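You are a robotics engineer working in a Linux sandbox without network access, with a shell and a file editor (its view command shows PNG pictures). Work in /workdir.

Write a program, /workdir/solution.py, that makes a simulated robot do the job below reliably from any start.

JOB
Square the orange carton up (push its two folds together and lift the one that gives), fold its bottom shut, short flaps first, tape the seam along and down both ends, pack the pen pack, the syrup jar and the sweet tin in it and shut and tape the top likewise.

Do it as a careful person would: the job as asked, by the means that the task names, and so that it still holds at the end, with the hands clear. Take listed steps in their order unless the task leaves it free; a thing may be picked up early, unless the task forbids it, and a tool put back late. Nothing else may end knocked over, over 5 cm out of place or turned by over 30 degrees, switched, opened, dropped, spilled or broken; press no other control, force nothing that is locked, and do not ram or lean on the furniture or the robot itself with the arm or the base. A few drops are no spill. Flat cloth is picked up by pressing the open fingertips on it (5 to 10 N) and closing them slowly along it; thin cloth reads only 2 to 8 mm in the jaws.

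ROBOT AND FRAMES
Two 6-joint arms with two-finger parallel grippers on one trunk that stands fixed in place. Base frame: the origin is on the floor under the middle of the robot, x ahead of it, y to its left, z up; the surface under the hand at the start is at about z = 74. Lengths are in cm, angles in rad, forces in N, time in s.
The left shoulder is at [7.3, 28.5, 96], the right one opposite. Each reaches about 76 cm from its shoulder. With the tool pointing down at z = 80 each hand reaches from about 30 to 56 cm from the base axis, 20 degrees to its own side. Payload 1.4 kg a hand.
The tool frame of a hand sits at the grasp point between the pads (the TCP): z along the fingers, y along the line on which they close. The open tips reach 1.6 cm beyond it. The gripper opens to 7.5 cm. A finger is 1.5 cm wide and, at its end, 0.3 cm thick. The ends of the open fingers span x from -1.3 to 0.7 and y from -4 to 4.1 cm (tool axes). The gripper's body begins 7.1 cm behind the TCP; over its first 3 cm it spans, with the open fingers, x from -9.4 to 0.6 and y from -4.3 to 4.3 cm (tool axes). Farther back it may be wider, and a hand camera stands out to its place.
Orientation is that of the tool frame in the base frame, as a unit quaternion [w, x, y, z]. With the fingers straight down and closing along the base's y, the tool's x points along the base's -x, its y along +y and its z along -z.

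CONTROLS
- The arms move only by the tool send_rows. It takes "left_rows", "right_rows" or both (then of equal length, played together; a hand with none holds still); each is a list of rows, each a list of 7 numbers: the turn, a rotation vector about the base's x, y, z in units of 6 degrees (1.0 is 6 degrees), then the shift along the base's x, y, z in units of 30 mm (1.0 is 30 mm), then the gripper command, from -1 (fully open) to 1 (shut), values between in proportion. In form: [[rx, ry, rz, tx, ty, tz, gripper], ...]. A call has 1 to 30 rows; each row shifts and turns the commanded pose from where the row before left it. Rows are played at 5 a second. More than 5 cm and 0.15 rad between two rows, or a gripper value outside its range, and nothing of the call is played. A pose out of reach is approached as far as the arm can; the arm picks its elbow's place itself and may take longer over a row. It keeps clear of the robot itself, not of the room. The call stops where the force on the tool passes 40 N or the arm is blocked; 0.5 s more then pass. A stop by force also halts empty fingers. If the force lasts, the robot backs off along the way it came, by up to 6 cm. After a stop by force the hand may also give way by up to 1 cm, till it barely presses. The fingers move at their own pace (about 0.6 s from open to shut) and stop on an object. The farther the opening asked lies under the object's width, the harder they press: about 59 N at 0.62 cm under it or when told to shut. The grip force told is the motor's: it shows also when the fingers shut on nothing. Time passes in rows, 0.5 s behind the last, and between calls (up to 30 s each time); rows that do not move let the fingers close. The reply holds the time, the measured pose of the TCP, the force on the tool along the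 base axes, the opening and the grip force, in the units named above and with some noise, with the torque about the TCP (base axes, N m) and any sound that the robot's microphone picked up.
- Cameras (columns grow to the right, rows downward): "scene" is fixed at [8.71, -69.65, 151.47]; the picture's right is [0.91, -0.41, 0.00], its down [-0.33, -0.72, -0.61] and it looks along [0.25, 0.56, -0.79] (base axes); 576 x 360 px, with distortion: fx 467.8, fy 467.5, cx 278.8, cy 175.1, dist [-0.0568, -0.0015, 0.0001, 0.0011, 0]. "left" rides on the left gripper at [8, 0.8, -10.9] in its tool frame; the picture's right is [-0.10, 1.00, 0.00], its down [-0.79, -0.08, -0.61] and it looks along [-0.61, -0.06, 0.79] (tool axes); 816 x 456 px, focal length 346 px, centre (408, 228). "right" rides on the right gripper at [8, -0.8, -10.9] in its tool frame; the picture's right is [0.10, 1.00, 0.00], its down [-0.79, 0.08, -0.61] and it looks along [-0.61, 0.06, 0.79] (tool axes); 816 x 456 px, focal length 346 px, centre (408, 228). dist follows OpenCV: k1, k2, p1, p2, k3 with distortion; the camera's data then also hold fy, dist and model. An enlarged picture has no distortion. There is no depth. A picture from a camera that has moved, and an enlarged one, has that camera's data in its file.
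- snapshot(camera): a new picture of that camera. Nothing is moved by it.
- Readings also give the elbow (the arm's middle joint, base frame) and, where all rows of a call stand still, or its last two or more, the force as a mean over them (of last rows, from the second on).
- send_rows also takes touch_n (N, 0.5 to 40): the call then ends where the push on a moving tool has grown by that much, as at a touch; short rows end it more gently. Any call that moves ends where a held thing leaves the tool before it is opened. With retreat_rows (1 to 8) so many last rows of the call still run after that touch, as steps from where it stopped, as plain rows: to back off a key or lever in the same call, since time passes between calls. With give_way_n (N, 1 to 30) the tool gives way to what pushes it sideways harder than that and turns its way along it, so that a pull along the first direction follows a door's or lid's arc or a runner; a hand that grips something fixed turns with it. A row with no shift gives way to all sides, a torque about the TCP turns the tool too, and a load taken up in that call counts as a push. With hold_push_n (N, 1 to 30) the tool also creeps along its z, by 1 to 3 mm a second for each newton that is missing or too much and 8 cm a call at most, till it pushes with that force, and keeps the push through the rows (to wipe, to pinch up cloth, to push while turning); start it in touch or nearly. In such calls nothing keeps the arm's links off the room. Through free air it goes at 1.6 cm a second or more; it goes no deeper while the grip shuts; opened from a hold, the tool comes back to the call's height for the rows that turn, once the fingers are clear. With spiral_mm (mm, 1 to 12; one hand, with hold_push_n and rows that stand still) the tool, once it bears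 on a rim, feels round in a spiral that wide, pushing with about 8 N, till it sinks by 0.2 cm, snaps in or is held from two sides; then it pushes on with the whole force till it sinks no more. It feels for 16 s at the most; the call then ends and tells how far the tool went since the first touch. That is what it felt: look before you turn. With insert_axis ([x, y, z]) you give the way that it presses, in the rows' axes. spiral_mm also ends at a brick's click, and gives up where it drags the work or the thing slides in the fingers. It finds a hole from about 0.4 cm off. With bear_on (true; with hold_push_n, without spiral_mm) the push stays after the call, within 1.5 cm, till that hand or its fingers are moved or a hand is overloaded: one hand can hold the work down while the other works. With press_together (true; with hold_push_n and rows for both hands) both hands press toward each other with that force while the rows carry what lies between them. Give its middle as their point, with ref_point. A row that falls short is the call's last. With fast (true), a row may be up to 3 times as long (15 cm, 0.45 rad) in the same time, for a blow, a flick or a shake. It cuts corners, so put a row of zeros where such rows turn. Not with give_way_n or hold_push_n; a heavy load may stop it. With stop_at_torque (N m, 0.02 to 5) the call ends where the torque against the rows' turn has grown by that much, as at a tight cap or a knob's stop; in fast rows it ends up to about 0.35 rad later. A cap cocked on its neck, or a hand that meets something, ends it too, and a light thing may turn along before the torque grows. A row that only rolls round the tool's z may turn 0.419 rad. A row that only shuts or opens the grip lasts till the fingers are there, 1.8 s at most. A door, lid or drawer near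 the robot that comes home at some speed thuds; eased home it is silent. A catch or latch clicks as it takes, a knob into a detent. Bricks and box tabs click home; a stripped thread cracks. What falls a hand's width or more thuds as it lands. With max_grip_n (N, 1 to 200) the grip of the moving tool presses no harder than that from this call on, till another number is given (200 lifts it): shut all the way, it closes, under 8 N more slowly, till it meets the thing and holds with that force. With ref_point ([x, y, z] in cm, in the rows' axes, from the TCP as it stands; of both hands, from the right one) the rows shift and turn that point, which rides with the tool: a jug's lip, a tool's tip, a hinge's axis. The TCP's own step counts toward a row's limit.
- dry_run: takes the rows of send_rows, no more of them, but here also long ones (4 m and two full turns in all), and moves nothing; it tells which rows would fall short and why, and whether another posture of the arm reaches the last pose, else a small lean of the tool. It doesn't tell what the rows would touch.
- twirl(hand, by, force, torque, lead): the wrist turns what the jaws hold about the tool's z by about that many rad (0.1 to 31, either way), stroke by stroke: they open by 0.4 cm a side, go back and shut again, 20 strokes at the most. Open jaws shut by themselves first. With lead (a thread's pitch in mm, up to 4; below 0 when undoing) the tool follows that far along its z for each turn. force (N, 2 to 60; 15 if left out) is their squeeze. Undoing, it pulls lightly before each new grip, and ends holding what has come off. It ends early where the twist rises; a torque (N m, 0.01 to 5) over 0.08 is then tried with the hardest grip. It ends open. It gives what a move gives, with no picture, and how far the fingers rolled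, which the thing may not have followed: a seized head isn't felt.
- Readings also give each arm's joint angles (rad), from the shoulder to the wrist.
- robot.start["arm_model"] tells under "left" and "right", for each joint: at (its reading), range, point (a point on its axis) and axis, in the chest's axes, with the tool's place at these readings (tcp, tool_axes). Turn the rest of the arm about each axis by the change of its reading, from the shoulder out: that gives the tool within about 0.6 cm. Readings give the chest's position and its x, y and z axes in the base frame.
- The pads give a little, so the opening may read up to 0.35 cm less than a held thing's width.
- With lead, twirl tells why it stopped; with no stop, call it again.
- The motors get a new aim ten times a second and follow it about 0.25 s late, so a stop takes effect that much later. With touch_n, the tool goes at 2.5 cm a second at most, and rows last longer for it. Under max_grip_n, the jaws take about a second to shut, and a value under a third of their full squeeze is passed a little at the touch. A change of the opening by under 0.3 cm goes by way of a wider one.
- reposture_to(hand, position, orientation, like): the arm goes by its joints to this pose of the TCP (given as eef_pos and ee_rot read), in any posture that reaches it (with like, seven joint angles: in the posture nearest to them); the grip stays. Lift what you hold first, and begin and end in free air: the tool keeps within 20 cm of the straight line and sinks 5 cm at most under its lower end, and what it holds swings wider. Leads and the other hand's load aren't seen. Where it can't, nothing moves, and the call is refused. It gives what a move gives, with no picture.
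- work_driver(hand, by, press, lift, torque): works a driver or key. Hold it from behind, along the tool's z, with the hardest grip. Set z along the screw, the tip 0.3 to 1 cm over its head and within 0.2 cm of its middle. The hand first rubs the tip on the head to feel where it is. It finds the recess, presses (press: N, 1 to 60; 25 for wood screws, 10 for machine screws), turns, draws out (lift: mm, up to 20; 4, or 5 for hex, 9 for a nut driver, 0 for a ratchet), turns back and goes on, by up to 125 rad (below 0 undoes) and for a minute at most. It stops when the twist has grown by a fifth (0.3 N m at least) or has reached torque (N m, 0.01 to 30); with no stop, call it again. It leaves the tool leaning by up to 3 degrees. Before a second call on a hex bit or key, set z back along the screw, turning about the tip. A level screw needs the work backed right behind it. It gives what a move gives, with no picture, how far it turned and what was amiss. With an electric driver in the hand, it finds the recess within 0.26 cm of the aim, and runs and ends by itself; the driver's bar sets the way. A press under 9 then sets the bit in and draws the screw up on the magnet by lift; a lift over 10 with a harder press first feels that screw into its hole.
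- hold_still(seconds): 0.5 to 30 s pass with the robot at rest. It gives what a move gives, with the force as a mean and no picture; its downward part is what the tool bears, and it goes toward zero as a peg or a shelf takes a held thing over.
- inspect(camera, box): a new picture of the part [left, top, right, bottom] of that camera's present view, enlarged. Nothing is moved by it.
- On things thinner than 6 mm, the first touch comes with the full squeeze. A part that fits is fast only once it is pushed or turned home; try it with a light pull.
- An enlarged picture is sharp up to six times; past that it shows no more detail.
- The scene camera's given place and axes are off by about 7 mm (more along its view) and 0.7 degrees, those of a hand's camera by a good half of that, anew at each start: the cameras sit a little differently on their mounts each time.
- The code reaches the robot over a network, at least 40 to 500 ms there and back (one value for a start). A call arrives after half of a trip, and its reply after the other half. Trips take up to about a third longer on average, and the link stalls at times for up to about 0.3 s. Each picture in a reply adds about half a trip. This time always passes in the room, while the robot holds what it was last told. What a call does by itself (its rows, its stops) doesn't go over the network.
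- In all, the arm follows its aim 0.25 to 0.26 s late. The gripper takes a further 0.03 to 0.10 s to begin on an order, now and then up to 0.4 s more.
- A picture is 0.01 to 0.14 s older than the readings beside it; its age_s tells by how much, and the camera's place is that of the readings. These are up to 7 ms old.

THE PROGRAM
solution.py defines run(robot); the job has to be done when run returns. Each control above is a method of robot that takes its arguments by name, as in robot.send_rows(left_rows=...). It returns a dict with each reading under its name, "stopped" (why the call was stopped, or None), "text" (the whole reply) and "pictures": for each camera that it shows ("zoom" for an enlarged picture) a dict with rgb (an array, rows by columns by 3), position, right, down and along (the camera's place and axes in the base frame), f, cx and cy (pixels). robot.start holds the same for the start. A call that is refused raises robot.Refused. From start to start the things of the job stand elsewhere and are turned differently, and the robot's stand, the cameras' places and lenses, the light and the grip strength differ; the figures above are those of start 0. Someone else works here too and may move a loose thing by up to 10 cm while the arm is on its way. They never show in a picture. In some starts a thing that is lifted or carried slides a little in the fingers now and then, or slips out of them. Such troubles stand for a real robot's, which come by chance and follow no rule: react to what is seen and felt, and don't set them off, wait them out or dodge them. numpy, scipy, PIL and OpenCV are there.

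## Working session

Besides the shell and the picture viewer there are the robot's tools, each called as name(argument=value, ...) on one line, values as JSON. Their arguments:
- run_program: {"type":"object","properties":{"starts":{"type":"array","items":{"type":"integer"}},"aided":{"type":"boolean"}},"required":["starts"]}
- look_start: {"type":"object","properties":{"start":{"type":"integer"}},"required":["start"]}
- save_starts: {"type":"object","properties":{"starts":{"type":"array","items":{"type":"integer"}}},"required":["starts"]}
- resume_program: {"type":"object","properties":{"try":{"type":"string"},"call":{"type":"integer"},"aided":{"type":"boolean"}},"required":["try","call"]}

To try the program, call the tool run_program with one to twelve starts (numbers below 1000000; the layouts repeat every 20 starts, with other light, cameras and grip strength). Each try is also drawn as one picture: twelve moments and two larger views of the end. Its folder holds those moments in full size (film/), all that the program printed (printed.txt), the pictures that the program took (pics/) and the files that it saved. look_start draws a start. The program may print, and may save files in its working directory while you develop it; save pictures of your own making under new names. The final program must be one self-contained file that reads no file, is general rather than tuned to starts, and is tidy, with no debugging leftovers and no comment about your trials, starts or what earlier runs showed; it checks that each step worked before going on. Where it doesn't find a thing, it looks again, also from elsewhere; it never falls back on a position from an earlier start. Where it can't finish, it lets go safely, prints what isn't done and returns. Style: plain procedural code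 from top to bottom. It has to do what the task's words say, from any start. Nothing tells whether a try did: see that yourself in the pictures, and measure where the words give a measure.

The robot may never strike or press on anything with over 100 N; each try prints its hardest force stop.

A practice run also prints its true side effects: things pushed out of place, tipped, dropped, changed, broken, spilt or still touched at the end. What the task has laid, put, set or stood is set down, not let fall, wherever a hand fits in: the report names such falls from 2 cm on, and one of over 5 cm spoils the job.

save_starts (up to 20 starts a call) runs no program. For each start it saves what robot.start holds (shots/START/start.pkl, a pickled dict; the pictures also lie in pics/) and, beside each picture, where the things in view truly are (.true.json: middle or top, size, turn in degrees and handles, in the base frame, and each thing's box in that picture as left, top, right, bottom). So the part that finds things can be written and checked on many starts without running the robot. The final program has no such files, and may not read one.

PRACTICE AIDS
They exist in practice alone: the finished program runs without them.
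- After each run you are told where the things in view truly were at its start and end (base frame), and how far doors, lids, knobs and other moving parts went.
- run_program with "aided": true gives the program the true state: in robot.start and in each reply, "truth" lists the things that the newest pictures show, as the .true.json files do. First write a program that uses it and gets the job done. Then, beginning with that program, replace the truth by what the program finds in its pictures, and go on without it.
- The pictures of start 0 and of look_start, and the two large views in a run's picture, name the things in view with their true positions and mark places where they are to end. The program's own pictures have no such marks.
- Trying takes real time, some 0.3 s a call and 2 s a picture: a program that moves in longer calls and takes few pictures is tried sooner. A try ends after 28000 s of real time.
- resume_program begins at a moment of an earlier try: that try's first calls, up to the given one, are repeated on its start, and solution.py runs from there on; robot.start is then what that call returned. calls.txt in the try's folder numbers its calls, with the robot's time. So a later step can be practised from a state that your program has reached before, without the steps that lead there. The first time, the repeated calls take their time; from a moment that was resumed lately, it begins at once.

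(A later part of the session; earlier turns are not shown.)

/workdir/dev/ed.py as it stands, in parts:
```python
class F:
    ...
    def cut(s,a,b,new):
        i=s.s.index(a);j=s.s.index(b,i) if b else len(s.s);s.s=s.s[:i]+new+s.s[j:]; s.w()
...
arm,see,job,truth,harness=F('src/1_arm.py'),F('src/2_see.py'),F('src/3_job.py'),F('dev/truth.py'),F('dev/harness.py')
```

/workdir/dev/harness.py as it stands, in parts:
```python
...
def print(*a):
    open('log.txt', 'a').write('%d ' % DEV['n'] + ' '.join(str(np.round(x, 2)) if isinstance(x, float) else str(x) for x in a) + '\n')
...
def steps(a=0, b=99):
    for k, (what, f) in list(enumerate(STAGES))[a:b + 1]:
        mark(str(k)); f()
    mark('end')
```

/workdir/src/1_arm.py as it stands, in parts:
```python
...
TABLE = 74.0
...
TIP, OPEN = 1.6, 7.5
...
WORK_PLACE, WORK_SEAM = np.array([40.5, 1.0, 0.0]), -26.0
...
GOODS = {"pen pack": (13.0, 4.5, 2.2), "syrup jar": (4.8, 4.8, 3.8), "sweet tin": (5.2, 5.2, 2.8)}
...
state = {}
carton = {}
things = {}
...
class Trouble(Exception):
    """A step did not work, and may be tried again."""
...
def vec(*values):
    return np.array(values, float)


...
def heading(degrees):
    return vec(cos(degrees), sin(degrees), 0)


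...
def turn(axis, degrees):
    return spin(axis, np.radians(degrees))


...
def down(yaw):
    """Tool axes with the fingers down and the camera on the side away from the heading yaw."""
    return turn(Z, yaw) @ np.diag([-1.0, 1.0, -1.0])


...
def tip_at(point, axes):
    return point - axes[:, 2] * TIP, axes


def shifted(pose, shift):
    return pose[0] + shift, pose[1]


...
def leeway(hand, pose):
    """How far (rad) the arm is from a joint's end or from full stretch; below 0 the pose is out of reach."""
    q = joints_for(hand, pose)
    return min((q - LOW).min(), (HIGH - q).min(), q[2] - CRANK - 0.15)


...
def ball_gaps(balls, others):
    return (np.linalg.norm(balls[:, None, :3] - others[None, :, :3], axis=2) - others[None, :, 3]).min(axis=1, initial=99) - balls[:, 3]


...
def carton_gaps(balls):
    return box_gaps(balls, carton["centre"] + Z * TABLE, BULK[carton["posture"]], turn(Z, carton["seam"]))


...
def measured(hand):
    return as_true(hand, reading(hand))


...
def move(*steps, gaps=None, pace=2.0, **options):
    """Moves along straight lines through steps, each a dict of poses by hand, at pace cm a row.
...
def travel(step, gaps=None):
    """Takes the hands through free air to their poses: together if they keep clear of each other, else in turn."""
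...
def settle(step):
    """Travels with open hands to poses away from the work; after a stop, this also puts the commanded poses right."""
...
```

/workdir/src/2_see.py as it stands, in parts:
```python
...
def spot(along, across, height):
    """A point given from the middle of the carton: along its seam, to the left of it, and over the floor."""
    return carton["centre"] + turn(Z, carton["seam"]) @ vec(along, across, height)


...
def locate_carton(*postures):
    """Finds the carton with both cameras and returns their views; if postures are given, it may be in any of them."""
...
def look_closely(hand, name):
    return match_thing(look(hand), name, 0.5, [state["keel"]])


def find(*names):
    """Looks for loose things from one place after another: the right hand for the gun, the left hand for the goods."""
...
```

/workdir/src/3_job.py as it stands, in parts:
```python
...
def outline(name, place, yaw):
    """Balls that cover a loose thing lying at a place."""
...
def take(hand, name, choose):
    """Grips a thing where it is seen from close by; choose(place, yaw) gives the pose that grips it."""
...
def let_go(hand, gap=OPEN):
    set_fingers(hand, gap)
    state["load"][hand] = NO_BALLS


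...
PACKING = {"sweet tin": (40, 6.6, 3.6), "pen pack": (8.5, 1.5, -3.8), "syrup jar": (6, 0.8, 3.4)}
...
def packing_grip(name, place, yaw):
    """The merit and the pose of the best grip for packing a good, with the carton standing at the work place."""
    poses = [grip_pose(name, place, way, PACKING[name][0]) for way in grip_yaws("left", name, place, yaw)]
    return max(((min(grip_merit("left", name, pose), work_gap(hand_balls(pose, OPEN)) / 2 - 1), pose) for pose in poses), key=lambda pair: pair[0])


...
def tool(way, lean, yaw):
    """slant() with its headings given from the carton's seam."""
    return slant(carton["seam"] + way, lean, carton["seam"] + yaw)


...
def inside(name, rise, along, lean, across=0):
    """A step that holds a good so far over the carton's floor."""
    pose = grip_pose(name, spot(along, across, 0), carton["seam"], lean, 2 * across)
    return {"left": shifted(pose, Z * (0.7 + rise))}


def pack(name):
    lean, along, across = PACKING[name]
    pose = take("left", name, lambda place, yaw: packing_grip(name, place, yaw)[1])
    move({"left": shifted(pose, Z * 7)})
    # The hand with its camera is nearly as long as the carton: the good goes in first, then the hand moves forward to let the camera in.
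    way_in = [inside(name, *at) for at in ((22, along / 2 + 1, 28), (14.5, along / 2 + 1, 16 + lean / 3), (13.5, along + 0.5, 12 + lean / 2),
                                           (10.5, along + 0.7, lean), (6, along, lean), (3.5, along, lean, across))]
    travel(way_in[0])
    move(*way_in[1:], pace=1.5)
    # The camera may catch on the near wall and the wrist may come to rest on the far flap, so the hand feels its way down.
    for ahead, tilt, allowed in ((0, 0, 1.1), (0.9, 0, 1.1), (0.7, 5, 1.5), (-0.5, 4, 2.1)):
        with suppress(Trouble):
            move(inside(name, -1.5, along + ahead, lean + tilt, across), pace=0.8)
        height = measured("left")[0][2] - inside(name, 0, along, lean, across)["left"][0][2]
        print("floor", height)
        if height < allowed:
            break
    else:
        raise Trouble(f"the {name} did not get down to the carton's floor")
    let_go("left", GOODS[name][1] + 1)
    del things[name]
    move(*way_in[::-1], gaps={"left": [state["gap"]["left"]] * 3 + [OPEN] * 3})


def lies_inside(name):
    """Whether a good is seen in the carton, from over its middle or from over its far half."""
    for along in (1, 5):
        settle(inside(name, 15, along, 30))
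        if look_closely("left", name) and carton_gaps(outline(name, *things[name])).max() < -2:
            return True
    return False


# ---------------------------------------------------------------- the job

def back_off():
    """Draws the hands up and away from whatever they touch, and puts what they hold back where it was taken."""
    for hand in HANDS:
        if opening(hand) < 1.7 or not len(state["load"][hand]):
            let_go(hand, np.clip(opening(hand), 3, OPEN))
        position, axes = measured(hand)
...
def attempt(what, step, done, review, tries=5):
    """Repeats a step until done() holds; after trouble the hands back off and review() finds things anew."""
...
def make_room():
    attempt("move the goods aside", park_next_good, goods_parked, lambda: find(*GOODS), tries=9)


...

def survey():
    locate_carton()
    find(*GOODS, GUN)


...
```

```bash
cd /workdir && mkdir -p dev/src_ctx13a && cp src/* dev/src_ctx13a/ && cat dev/harness.py && cat dev/ed.py && cat dev/brief.py && cat lg && ls dev runs | tr '\n' ' ' | cut -c1-3500
```

```text
# ================================================================ development harness
import time, base64, pickle, builtins, traceback
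np.set_printoptions(precision=1, suppress=True, linewidth=200)
DEV = {'n': 0, 'truth': {}, 'seen': set(), 'log': [], 'looks': [], 'marks': {}}
def print(*a):
    open('log.txt', 'a').write('%d ' % DEV['n'] + ' '.join(str(np.round(x, 2)) if isinstance(x, float) else str(x) for x in a) + '\n')
def _note(r):
    if r.get('truth'):
        DEV['seen'] = set()
        for t in r['truth']:
            n = t['name'].replace('orange carton ', '').replace('red ', ''); DEV['truth'][n] = t; DEV['seen'].add(n)
_call = call
def call(control, **a):
    DEV['n'] += 1
    r = _call(control, **a); _note(r)
    DEV['log'].append({'n': DEV['n'], 'control': control, 'by': [f.name for f in traceback.extract_stack()[-7:-1]], **{k: v for k, v in r.items() if k not in ('pictures', 'text')}})
    odd = {k: v for k, v in r.items() if v and not k.startswith(('left_', 'right_', 'time', 'chest', 'text', 'pictures', 'truth', 'stops so', 'left joints', 'right joints')) and not (k == 'heard' and set(v.split(', ')) <= {'rip'})}
    if odd: print('  !', DEV['log'][-1]['by'][-4:], str(odd)[:230])
    return r
def truth_carton():
    T = DEV['truth']; p = carton['posture']; a = vec(*T['orange carton']['centre']); yaw = T['orange carton']['yaw']; out = {}
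    P = lambda n: vec(*T[n]['centre'])
    if p == 'flat':
        return {'centre': (a + heading(yaw) * 7.5) * (1, 1, 0), 'seam': wrap(yaw + 90), **({'wall': T['left wall']['now'], 'tilt': T['orange carton'].get('tilt', 0), 'base': str(P('right wall'))} if DEV.get('film') else {})}
    c = (a + P('back wall')) / 2 if {'orange carton', 'back wall'} <= DEV['fresh'] else (P('left wall') + P('right wall')) / 2
    if p in ('tube', 'on end'):
        seam = wrap(yaw + 90, 180)
        if p == 'on end': c = c - heading(seam) * 3.5
    else:
        seam = wrap(yaw, 180); k = ' bottom flap' if p == 'inverted' else ' top flap'
        out = {w: T[n + k]['now'] for w, n in zip(('left', 'right', 'far', 'near'), ('front', 'back') + (('left', 'right') if p == 'inverted' else ('right', 'left')))}
    return {'centre': c * (1, 1, 0), 'seam': seam, 'shear': (T['back wall']['now'] - 90) * (-1 if p in ('tube', 'upright') else 1), **out}
def show(c): return f"{c.get('posture', '')[:3]} {c['centre'][:2]} " + ' '.join(f"{k[:2]}{round(float(c[k]))}" for k in ('seam', 'shear', 'wall', 'tilt', *WALLS) if k in c and round(float(c[k])))
def mark(name):
    DEV['marks'][name] = pickle.dumps({'state': {k: v for k, v in state.items() if k not in ('robot', 'reply')}, 'carton': carton, 'things': things, 'cal': (joint_errors, shoulder_errors), 'n': DEV['n'], 'truth': DEV['truth'],
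        'reply': {k: v for k, v in state['reply'].items() if k.startswith(('left_', 'right_'))}})
    print('==', name, '%ds' % state['reply'].get('time_s', 0), time.strftime('%T'))
def run(robot):
    try:
        if RESUME:
            D = {k: pickle.loads(base64.b64decode(v)) for k, v in RESUME.items()}; DEV['key'] = min(D, key=lambda k: sum(np.abs(vec(*D[k]['reply'][h + q]) - robot.start[h + q]).sum() for h in HANDS for q in ('_eef_pos', '_ee_rot')) if 'left_eef_pos' in robot.start else 0); d = D[DEV['key']]; print('resumed', DEV['key'], list(robot.start)[:4]); state.update(d['state'], robot=robot, reply=d['reply']); carton.update(d['carton']); things.update(d['things']); joint_errors.update(d['cal'][0]); shoulder_errors.update(d['cal'][1]); DEV.update(n=d['n'], truth=d['truth'])
        else:
            _note(robot.start); begin(robot); state['scene'] = {k: v for k, v in robot.start['pictures']['scene'].items() if k != 'rgb'}
        experiment()
    except Exception as e:
        print('EXC', repr(e), [f'{f.name}:{f.lineno}' for f in traceback.extract_tb(e.__traceback__)][1:])
    finally:
        pickle.dump({k: DEV[k] for k in ('log', 'looks', 'marks')}, open('log.pkl', 'wb'))
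_move = move
def peek(tag='', size=42, cam=None):
    c = state['scene']; p = carton['centre'] + Z * 88; q = np.array([c['right'], c['down'], c['along']]) @ (p - c['position']); u, v = q[:2] / q[2] * c['f'] + [c['cx'], c['cy']]; w = min(180, size * c['f'] / q[2] / 2)
    u = np.clip(u, w * 1.6, 576 - w * 1.6); v = np.clip(v, w, 360 - w)
    call('inspect', camera='scene', box=[int(u - w * 1.6), int(v - w), int(u + w * 1.6), int(v + w)]); DEV['fresh'] = DEV['seen']
    print(tag, show(truth_carton()), *[f"{h[0]} {(fingertip(h) - spot(0, 0, RIM.get(carton['posture'], 74))) @ turn(Z, carton['seam'])} F{vec(*state['reply'][h + '_ft_force']) @ turn(Z, carton['seam'])}" for h in HANDS])
    if cam: call('snapshot', camera=cam)
def move(*steps, gaps=None, **k):
    if not DEV.get('film') or traceback.extract_stack()[-2].name == 'travel': return _move(*steps, gaps=gaps, **k)
    for i, s in enumerate(steps):
        _move(s, gaps={h: np.broadcast_to(g, len(steps))[i] for h, g in (gaps or {}).items()}, **k); peek(cam=DEV.get('cam'))
_back_off = back_off
def back_off():
    try: peek('trouble', 55)
    except Exception: pass
    _back_off()
def steps(a=0, b=99):
    for k, (what, f) in list(enumerate(STAGES))[a:b + 1]:
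        mark(str(k)); f()
    mark('end')
class F:
    def __init__(s,p): s.p='/workdir/'+p; s.s=open(s.p).read()
    def rep(s,a,b):
        assert s.s.count(a)==1,(s.s.count(a),a); s.s=s.s.replace(a,b); s.w()
    def cut(s,a,b,new):
        i=s.s.index(a);j=s.s.index(b,i) if b else len(s.s);s.s=s.s[:i]+new+s.s[j:]; s.w()
    def w(s): open(s.p,'w').write(s.s)
arm,see,job,truth,harness=F('src/1_arm.py'),F('src/2_see.py'),F('src/3_job.py'),F('dev/truth.py'),F('dev/harness.py')
import glob,re,sys,collections
for d in sorted(glob.glob('/workdir/runs/%s*/log.txt'%sys.argv[1])):
    out=[];last=None
    for l in open(d):
        n,t=l.strip().split(None,1)
        if t.startswith('=='): st=t.split()[1]
        if t.startswith('Trouble'): out.append(f"{n}#{st} "+re.sub(r'the |; .*|stopped in row \d+|row \d+:?','',t.split(': ',1)[1])[:48].strip())
        if t.startswith('yellower') and len(sys.argv)>2: out.append(n+' y '+t[9:])
        if t.startswith('EXC'): out.append(n+' '+t[:70])
    print(d.split('/')[-2][4:],f'[{st}]','|'.join(out))
#!/bin/bash
# lg run keep-regex [from-call] [to-call]
cd /workdir; n=${1:-$(ls runs | sort -n | tail -1 | cut -d_ -f1)}
for d in runs/${n}*; do echo "#### ${d#runs/}"; awk -v a=${3:-0} -v b=${4:-99999} '$1>=a && $1<=b' $d/log.txt | grep -E "==|EXC|${2:-Trouble}" | sed "s/'//g; s/  */ /g; s/\[ /[/g; s/Trouble while trying to/T:/; s/(the readings.*//; s/; the commanded pose.*//; s/ [0-9]*s ..:..:..//; s/^\([0-9]*\) == \(.*\)/#\2@\1/; s/ the / /g" | tr '\n' '|'; echo; tail -n 4 $d/printed.txt; done; date
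dev: brief.py cal.py cal2.py cal3.py calls.py caltrace.py camerr.py clear.py cover.py e_pack.py e_up.py ed.py exp_drop.py exp_full.py exp_sq.py final_084.py fit0.py fitbody.py fitcol.py folds.py full.py geo.py gl.py gunset.py harness.py herr.py kin.py kin0.py looks.py margins.py margins2.py mock.py reach1.py reach2.py reach3.py rel.py rl.py s1.py s2.py s3.py s4.py s5.py s6.py s7.py s8.py see_old.py sq.py src_ctx11 src_ctx13a sum.py synth.py t.py top.py truth.py vcarton.py verify.py vgun.py vgun2.py vroll.py vseam.py vsight.py vt.py vthings.py watch.py xlib.py  runs: 002_start1 003_start5 004_start5 005_start18 006_start18 007_start18 008_start18 009_start18 010_start18 011_start18 012_start4 013_start18 014_start18 015_start18 016_start3 017_start3 018_start3 019_start3 020_start3 021_start18 022_start18 023_start18 024_start18 025_start18 026_start18 027_start18 028_start18 029_start18 030_start18 031_start18 032_start18 033_start18 034_start18 035_start18 036_start18 037_start18 038_start18 039_start18 040_start18 041_start18 042_start18 043_start18 044_start18 045_start12 045_start18 045_start3 045_start7 046_start18 047_start18 048_start18 049_start18 051_start18 052_start18 053_start18 054_start18 055_start15 056_start0 056_start13 056_start4 056_start5 057_start4 058_start0 058_start13 058_start19 058_start4 058_start5 058_start6 059_start19 060_start4 061_start4 062_start0 062_start12 062_start19 062_start4 062_start5 062_start6 063_start5 064_start4 065_start4 066_start0 066_start19 066_start5 066_start6 067_start0 067_start19 067_start4 067_start5 067_start6 068_start1 068_start19 068_start5 068_start6 069_start5 070_start5 071_start5 072_start5 073_start21 073_start25 073_start26 073_start39 074_start21 074_start25 074_start39 074_start42 074_start43 074_start44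 075_start25 076_start21 076_start25 076_start42 076_start44 076_start47 076_start48 077_start21 078_start44 079_start21 079_start25 079_start40 079_start44 079_start46 079_start47 079_start49 079_start50 079_start51 079_start52 079_start53 079_start54 080_start21 080_start25 080_start47 080_start54 081_start21 081_start25 081_start40 081_start44 081_start46 081_start47 081_start49 081_start51 081_start52 081_start53 082_start44 082_start46 083_start21 083_start25 083_start44 083_start46 083_start51 083_start52 083_start55 083_start56 083_start57 083_start58 084_start100 084_start102 084_start103 084_start107 084_start108 084_start109 084_start110 084_start113 084_start114 084_start119 085_start40 085_start47 085_start50 085_start54 085_start55 085_start57 086_start40 086_start47 086_start48 086_start55 086_start57 087_start40 087_start47 087_start48 087_start55 087_start57 
```

```bash
cd /workdir && cat dev/vt.py dev/full.py; cat sheet; cat dev/verify.py
```

```text
import sys,os,time;sys.path.insert(0,'/workdir')
exec(open('/workdir/src/1_arm.py').read())
exec(open('/workdir/src/2_see.py').read())
from looks import *
np.set_printoptions(precision=1,suppress=True,linewidth=200)
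def reset(): state.update(sightings=0,keel=0,error={h:np.zeros(6) for h in HANDS},brightest=dict.fromkeys(HANDS,0))
reset();DEV={}
def V(l,cal=True):
    if cal and 'cal' in l: joint_errors.update(l['cal'][0]);shoulder_errors.update(l['cal'][1])
    return make_view(l['hand'],{**{k:np.array(v) for k,v in l['pic'].items()},'rgb':img(l)},l['pose'][l['hand']],l['gap'][l['hand']])
def draw(v):
    im=v['rgb'].copy()
    for p,m in zip(*v.get('drawn',((),()))): cv2.circle(im,tuple(np.int32(p.round()).tolist()),2,(0,255,0) if abs(m)<2.5 else (0,0,255),-1)
    return im
def pairs(run):
    L=load(run)['looks'];return [(L[i-1],l) for i,l in enumerate(L) if 'true' in l]
def true_thing(l,name):
    t=l['truth'][name];c=vec(*t['centre'][:2],0)
    return (c+turn(Z,t['yaw'])@vec(-5.5,-2,0),t['yaw']) if name==GUN else (c,t['yaw'] if name=='pen pack' else 0)
RUNS=[]
for d in sorted(glob.glob('/workdir/runs/*/log.pkl')):
    r=d.split('/')[-2]
    if int(r[:3])>=56 and os.path.getsize(d)>1e6: RUNS.append(r)
# all three source files, offline
import sys,glob,numpy as np
np.set_printoptions(precision=1,suppress=True,linewidth=200)
DEV={}
for f in sorted(glob.glob('/workdir/src/*.py')): exec(open(f).read())
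state.update(heard="", skew=0, keel=0, adrift=set(), gap=dict.fromkeys(HANDS, OPEN), load=dict.fromkeys(HANDS, NO_BALLS), error=dict.fromkeys(HANDS, np.zeros(6)), brightest=dict.fromkeys(HANDS, 0), pose=dict(WATCH), roller=GUN_ROLLER, trim=np.zeros(3), offset=(0,0))
carton.update(dict.fromkeys(WALLS, 0), posture="inverted", centre=WORK_PLACE, seam=WORK_SEAM, shear=0)
import json
def layout(s):
    T={}
    for f in glob.glob(f'/workdir/shots/{s}/pics/*.true.json')+glob.glob(f'/workdir/shots/{s+20}/pics/*.true.json'):
        J=json.load(open(f)); T.update({x['name']:x for x in (J if isinstance(J,list) else J['things'])})
    return T
#!/usr/bin/env python3
import sys,glob,os
from PIL import Image,ImageDraw
# sheet [run-prefix|-] [cols] [from] [to] [scale] [filter] ; filter 'film' = film frames
a=sys.argv[1:]+[None]*6
d=sorted(glob.glob('/workdir/runs/*'))
d=d[-1] if a[0] in(None,'-') else [x for x in d if os.path.basename(x).startswith(a[0])][0]
cols=int(a[1] or 3);fs=sorted(glob.glob(d+'/film/*')) if a[5]=='film' else [f for f in sorted(glob.glob(d+'/pics/*.png')) if not os.path.basename(f).startswith('000') and (a[5] or '') in os.path.basename(f)]
fs=fs[int(a[2] or 0):int(a[3] or 999)];sc=float(a[4] or 1);w,h=int(576*sc),int((360 if a[5] in('film','zoom','scene') else 322)*sc)
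W=Image.new('RGB',(w*cols,h*((len(fs)+cols-1)//cols)))
for k,f in enumerate(fs):
    i=Image.open(f).convert('RGB');i=i.resize((w,int(i.height*w/i.width)),Image.LANCZOS);ImageDraw.Draw(i).text((3,3),os.path.basename(f)[:-4],fill=(0,255,255));W.paste(i,(k%cols*w,k//cols*h))
W.save('/workdir/v/a.png');print(d,len(fs))
import sys,glob,json,os,numpy as np
from PIL import Image,ImageDraw
sys.path.insert(0,'/workdir/dev')
def crop(f,p,size,w=230):
    c=json.load(open(f[:-4]+'.json'));R=np.array([c['right'],c['down'],c['along']]);q=R@(np.array(p)-c['position']);u,v=q[:2]/q[2]*c['f']+[c['cx'],c['cy']];h=size*c['f']/q[2]/2
    i=Image.open(f).convert('RGB').crop((int(u-h),int(v-h*.8),int(u+h),int(v+h*.8))).resize((w,int(w*.8)),Image.LANCZOS).rotate(180)
    return Image.fromarray(np.uint8(255*(np.array(i)/255)**0.7))
rows=[]
for d in [x for a in sys.argv[1:] for x in sorted(glob.glob('/workdir/runs/%s*'%a))]:
    fs=sorted(glob.glob(d+'/pics/*.png'),key=lambda f:int(os.path.basename(f).split('_')[0]));C=[json.load(open(f[:-4]+'.json')) for f in fs]
    far=[k for k,c in enumerate(C) if 'right' in os.path.basename(fs[k]) and np.linalg.norm(np.array(c['position'])-(52.6,-28.9,91.6))<6 and c['along'][1]>.8]
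    bot=[k for k in far if k<len(fs)*0 or True]
    ins=[k for k,c in enumerate(C) if 'left' in os.path.basename(fs[k])]
    # last check before the packing, and last of all
    gaps=np.diff(far);b=far[int(np.argmax(gaps))] if len(far)>1 else far[0];t=far[-1]
    near=[k for k in range(b,t) if 'left' in os.path.basename(fs[k]) and np.hypot(C[k]['position'][0]-36,C[k]['position'][1]-10)<14 and 98<C[k]['position'][2]<108]
    farv=[k for k in range(b,t) if 'right' in os.path.basename(fs[k]) and np.hypot(C[k]['position'][0]-44,C[k]['position'][1]+14)<14 and 98<C[k]['position'][2]<108]
    r=[crop(fs[b-2],(40,2,87),30),crop(fs[b],(48,-3,87),24),crop(fs[t-2],(40,2,81),30),crop(fs[t],(48,-3,81),24),crop(fs[t-1],(41,1,83),28)]
    ImageDraw.Draw(r[0]).text((2,2),os.path.basename(d)+' n=%d'%len(far),fill=(0,0,255));rows.append(r)
w,h=rows[0][0].size;W=Image.new('RGB',(w*len(rows[0]),h*len(rows)))
for j,r in enumerate(rows):
    for i,x in enumerate(r):W.paste(x,(i*w,j*h))
W.save('/workdir/v/a.png')
```

```bash
cd /workdir && cat > /tmp/a.py <<'E'
from full import *
carton.update(posture='upright')
for rise in (18,20,22):
  for a in (-3,0,3):
    o=[]
    for lean in (0,5,10,15,20):
        p=tip_at(spot(a,0,TABLE+rise),tool(0,lean,0))
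        cam=(p[0]+p[1]@vec(8,0,-10.9)-spot(0,0,TABLE))@turn(Z,WORK_SEAM)
        lo=cam[0]+(cam[2]-2)/np.tan(np.radians(85.8-lean));hi=cam[0]+(cam[2]-2)/np.tan(np.radians(63-lean))
        o.append(f"{leeway('left',p):.2f} c{cam[0]:.0f},{cam[2]:.0f} [{lo:.0f},{hi:.0f}]")
    print(rise,a,' | '.join(o))
E
./py /tmp/a.py; grep -h "floor" runs/08[13]*/log.txt | awk '{printf "%s ",$3}'
```

```text
18 -3 0.05 c-11,30 [-9,4] | 0.22 c-12,30 [-8,5] | 0.37 c-13,29 [-6,7] | 0.51 c-14,28 [-5,9] | 0.64 c-15,27 [-4,12]
18 0 -0.41 c-8,30 [-6,7] | 0.08 c-9,30 [-5,8] | 0.27 c-10,29 [-3,10] | 0.44 c-11,28 [-2,12] | 0.59 c-12,27 [-1,15]
18 3 -0.85 c-5,30 [-3,10] | -0.59 c-6,30 [-2,11] | 0.10 c-7,29 [-0,13] | 0.33 c-8,28 [1,15] | 0.51 c-9,27 [2,18]
20 -3 -0.05 c-11,32 [-9,5] | 0.13 c-12,32 [-7,7] | 0.29 c-13,31 [-6,9] | 0.43 c-14,30 [-4,11] | 0.57 c-15,29 [-3,14]
20 0 -0.60 c-8,32 [-6,8] | -0.05 c-9,32 [-4,10] | 0.18 c-10,31 [-3,12] | 0.35 c-11,30 [-1,14] | 0.51 c-12,29 [0,17]
20 3 -0.95 c-5,32 [-3,11] | -0.72 c-6,32 [-1,13] | -0.30 c-7,31 [0,15] | 0.23 c-8,30 [2,17] | 0.43 c-9,29 [3,20]
22 -3 -0.20 c-11,34 [-9,6] | 0.03 c-12,34 [-7,8] | 0.20 c-13,33 [-5,10] | 0.35 c-14,32 [-4,13] | 0.49 c-15,31 [-2,16]
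22 0 -0.74 c-8,34 [-6,9] | -0.41 c-9,34 [-4,11] | 0.07 c-10,33 [-2,13] | 0.26 c-11,32 [-1,16] | 0.43 c-12,31 [1,19]
22 3 -1.03 c-5,34 [-3,12] | -0.84 c-6,34 [-1,14] | -0.57 c-7,33 [1,16] | 0.11 c-8,32 [2,19] | 0.34 c-9,31 [4,22]
-0.01 0.24 -0.29 0.07 0.35 -0.07 0.11 -0.09 -0.34 -0.09 0.05 -0.16 0.23 0.4 -0.24 0.11 0.17 -0.27 0.09 0.22 -0.36 0.09 0.02 -0.25 0.07 0.51 -0.27 0.07 0.11 -0.1 0.32 0.31 -0.02 0.31 0.4 0.12 0.02 -0.01 -0.29 0.22 0.17 -0.31 
```

```bash
cd /workdir && cat > /tmp/a.py <<'E'
from ed import *
job.cut('def pack(name):','# ---------------------------------------------------------------- the job','''def pack(name):
    lean, along, across = PACKING[name]
    goal = spot(along, across, 0), carton["seam"]
    beneath = sum(GOODS[good][2] for good in GOODS if ball_gaps(outline(name, *goal), outline(good, *things[good])).min() < -1)
    pose = take("left", name, lambda place, yaw: packing_grip(name, place, yaw)[1])
    move({"left": shifted(pose, Z * 7)})
    # The hand with its camera is nearly as long as the carton: the good goes in first, then the hand moves forward to let the camera in.
    way_in = [inside(name, *at) for at in ((22, along / 2 + 1, 28), (14.5, along / 2 + 1, 16 + lean / 3), (13.5, along + 0.5, 12 + lean / 2),
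                                           (10.5, along + 0.7, lean), (6, along, lean), (3.5, along, lean, across))]
    travel(way_in[0])
    move(*way_in[1:], pace=1.5)
    # The camera may catch on the near wall and the wrist may come to rest on the far flap, so the hand feels its way down.
    for ahead, tilt, allowed in ((0, 0, 1.1), (0.9, 0, 1.1), (0.7, 5, 1.5 + beneath), (-0.5, 4, 2.1 + beneath)):
        with suppress(Trouble):
            move(inside(name, -1.5, along + ahead, lean + tilt, across), pace=0.8)
        height = measured("left")[0][2] - inside(name, 0, along, lean, across)["left"][0][2]
        print("floor", height, beneath)
        if height < allowed:
            break
    else:
        raise Trouble(f"the {name} did not get down to the carton's floor")
    let_go("left", GOODS[name][1] + 1)
    things[name] = goal
    move(*way_in[::-1], gaps={"left": [state["gap"]["left"]] * 3 + [OPEN] * 3})


def in_carton(name):
    return carton_gaps(outline(name, *things[name])).max() < -3


def seen_inside(name):
    """Whether a good is seen in the carton from one of three places over it."""
    for along, across, lean in ((-2, 0, 11), (0, 2, 18), (-5, -2, 8)):
        settle({"left": tip_at(spot(along, across, TABLE + 21), tool(0, lean, 0))})
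        if look_closely("left", name) and in_carton(name):
            return True
    return False


''')
job.cut('''        pack(name)
        locate_carton()
''','def survey','''        pack(name)
        review()

    def review():
        locate_carton()
        if not seen_inside(name):
            find(name)

    for name in PACKING:
        attempt(f"pack the {name}", step, lambda: in_carton(name), review)


''')
E
./py /tmp/a.py; cat > dev/exp_gdrop.py <<'E'
def experiment():
    steps(0,1)
    rng=np.random.default_rng(int(abs(carton['centre'][0])*1e6))
    for k in range(9):
        name=list(GOODS)[(k+int(rng.integers(3)))%3]
        try:
            pose = take("left", name, lambda place, yaw: packing_grip(name, place, yaw)[1])
            h=rng.uniform(5,20);d=heading(rng.uniform(-150,-30))
            print('DROP',name,h)
            move({'left':shifted(pose,Z*h)},{'left':shifted(pose,Z*h+d*3)},{'left':shifted(pose,Z*h+d*12)},gaps={'left':[0,0,OPEN]},pace=3)
        except Trouble as t: print('tr',str(t)[:40])
        let_go('left');back_off();find(*GOODS);make_room()
    print('DONE')
E
./mk < dev/exp_gdrop.py; grep -h -B3 -A8 "left the tool" runs/0[78]*/log.txt | grep "left the tool" | grep -v crease | cut -c1-200 | head -20
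```

```text
33   ! ['travel', 'move', 'move', 'play'] {'stopped': 'stopped in row 2 (left hand): the held thing left the tool; the commanded pose is now the measured one', 'stopped in row 2 (left hand)': 'the hel
33 Trouble while trying to move the goods aside: stopped in row 2 (left hand): the held thing left the tool; the commanded pose is now the measured one.
231   ! ['travel', 'move', 'move', 'play'] {'stopped': 'stopped in row 2 (right hand): the held thing left the tool; the commanded pose is now the measured one', 'stopped in row 2 (right hand)': 'the 
231 Trouble while trying to tape the seam: stopped in row 2 (right hand): the held thing left the tool; the commanded pose is now the measured one.
488   ! ['travel', 'move', 'move', 'play'] {'stopped': 'stopped in row 21 (right hand): the held thing left the tool; the commanded pose is now the measured one', 'heard': 'thud', 'stopped in row 21 (
488 Trouble while trying to tape the seam: stopped in row 21 (right hand): the held thing left the tool; the commanded pose is now the measured one.
37   ! ['set_down', 'move', 'move', 'play'] {'stopped': 'stopped in row 2 (left hand): the held thing left the tool; the commanded pose is now the measured one', 'stopped in row 2 (left hand)': 'the h
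37 Trouble while trying to move the goods aside: stopped in row 2 (left hand): the held thing left the tool; the commanded pose is now the measured one.
255   ! ['tape', 'move', 'move', 'play'] {'stopped': 'stopped in row 18 (right hand): the held thing left the tool; the commanded pose is now the measured one', 'stopped in row 18 (right hand)': 'the 
255 Trouble while trying to tape the seam: stopped in row 18 (right hand): the held thing left the tool; the commanded pose is now the measured one.
458   ! ['tape', 'move', 'move', 'play'] {'stopped': 'stopped in row 15 (right hand): the held thing left the tool; the commanded pose is now the measured one', 'stopped in row 15 (right hand)': 'the 
458 Trouble while trying to tape the seam: stopped in row 15 (right hand): the held thing left the tool; the commanded pose is now the measured one.
295   ! ['travel', 'move', 'move', 'play'] {'stopped': 'stopped in row 1 (left hand): the held thing left the tool; the commanded pose is now the measured one', 'stopped in row 1 (left hand)': 'the he
295 Trouble while trying to pack the syrup jar: stopped in row 1 (left hand): the held thing left the tool; the commanded pose is now the measured one.
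317   ! ['travel', 'move', 'move', 'play'] {'stopped': 'stopped in row 8 (left hand): the held thing left the tool; the commanded pose is now the measured one', 'stopped in row 8 (left hand)': 'the he
317 Trouble while trying to pack the syrup jar: stopped in row 8 (left hand): the held thing left the tool; the commanded pose is now the measured one.
814   ! ['tape', 'move', 'move', 'play'] {'stopped': 'stopped in row 2 (right hand): the held thing left the tool; the commanded pose is now the measured one', 'stopped in row 2 (right hand)': 'the he
814 Trouble while trying to tape the seam: stopped in row 2 (right hand): the held thing left the tool; the commanded pose is now the measured one.
323   ! ['pack', 'move', 'move', 'play'] {'stopped': 'stopped in row 4 (left hand): the held thing left the tool; the commanded pose is now the measured one', 'stopped in row 4 (left hand)': 'the held
323 Trouble while trying to pack the syrup jar: stopped in row 4 (left hand): the held thing left the tool; the commanded pose is now the measured one.
```

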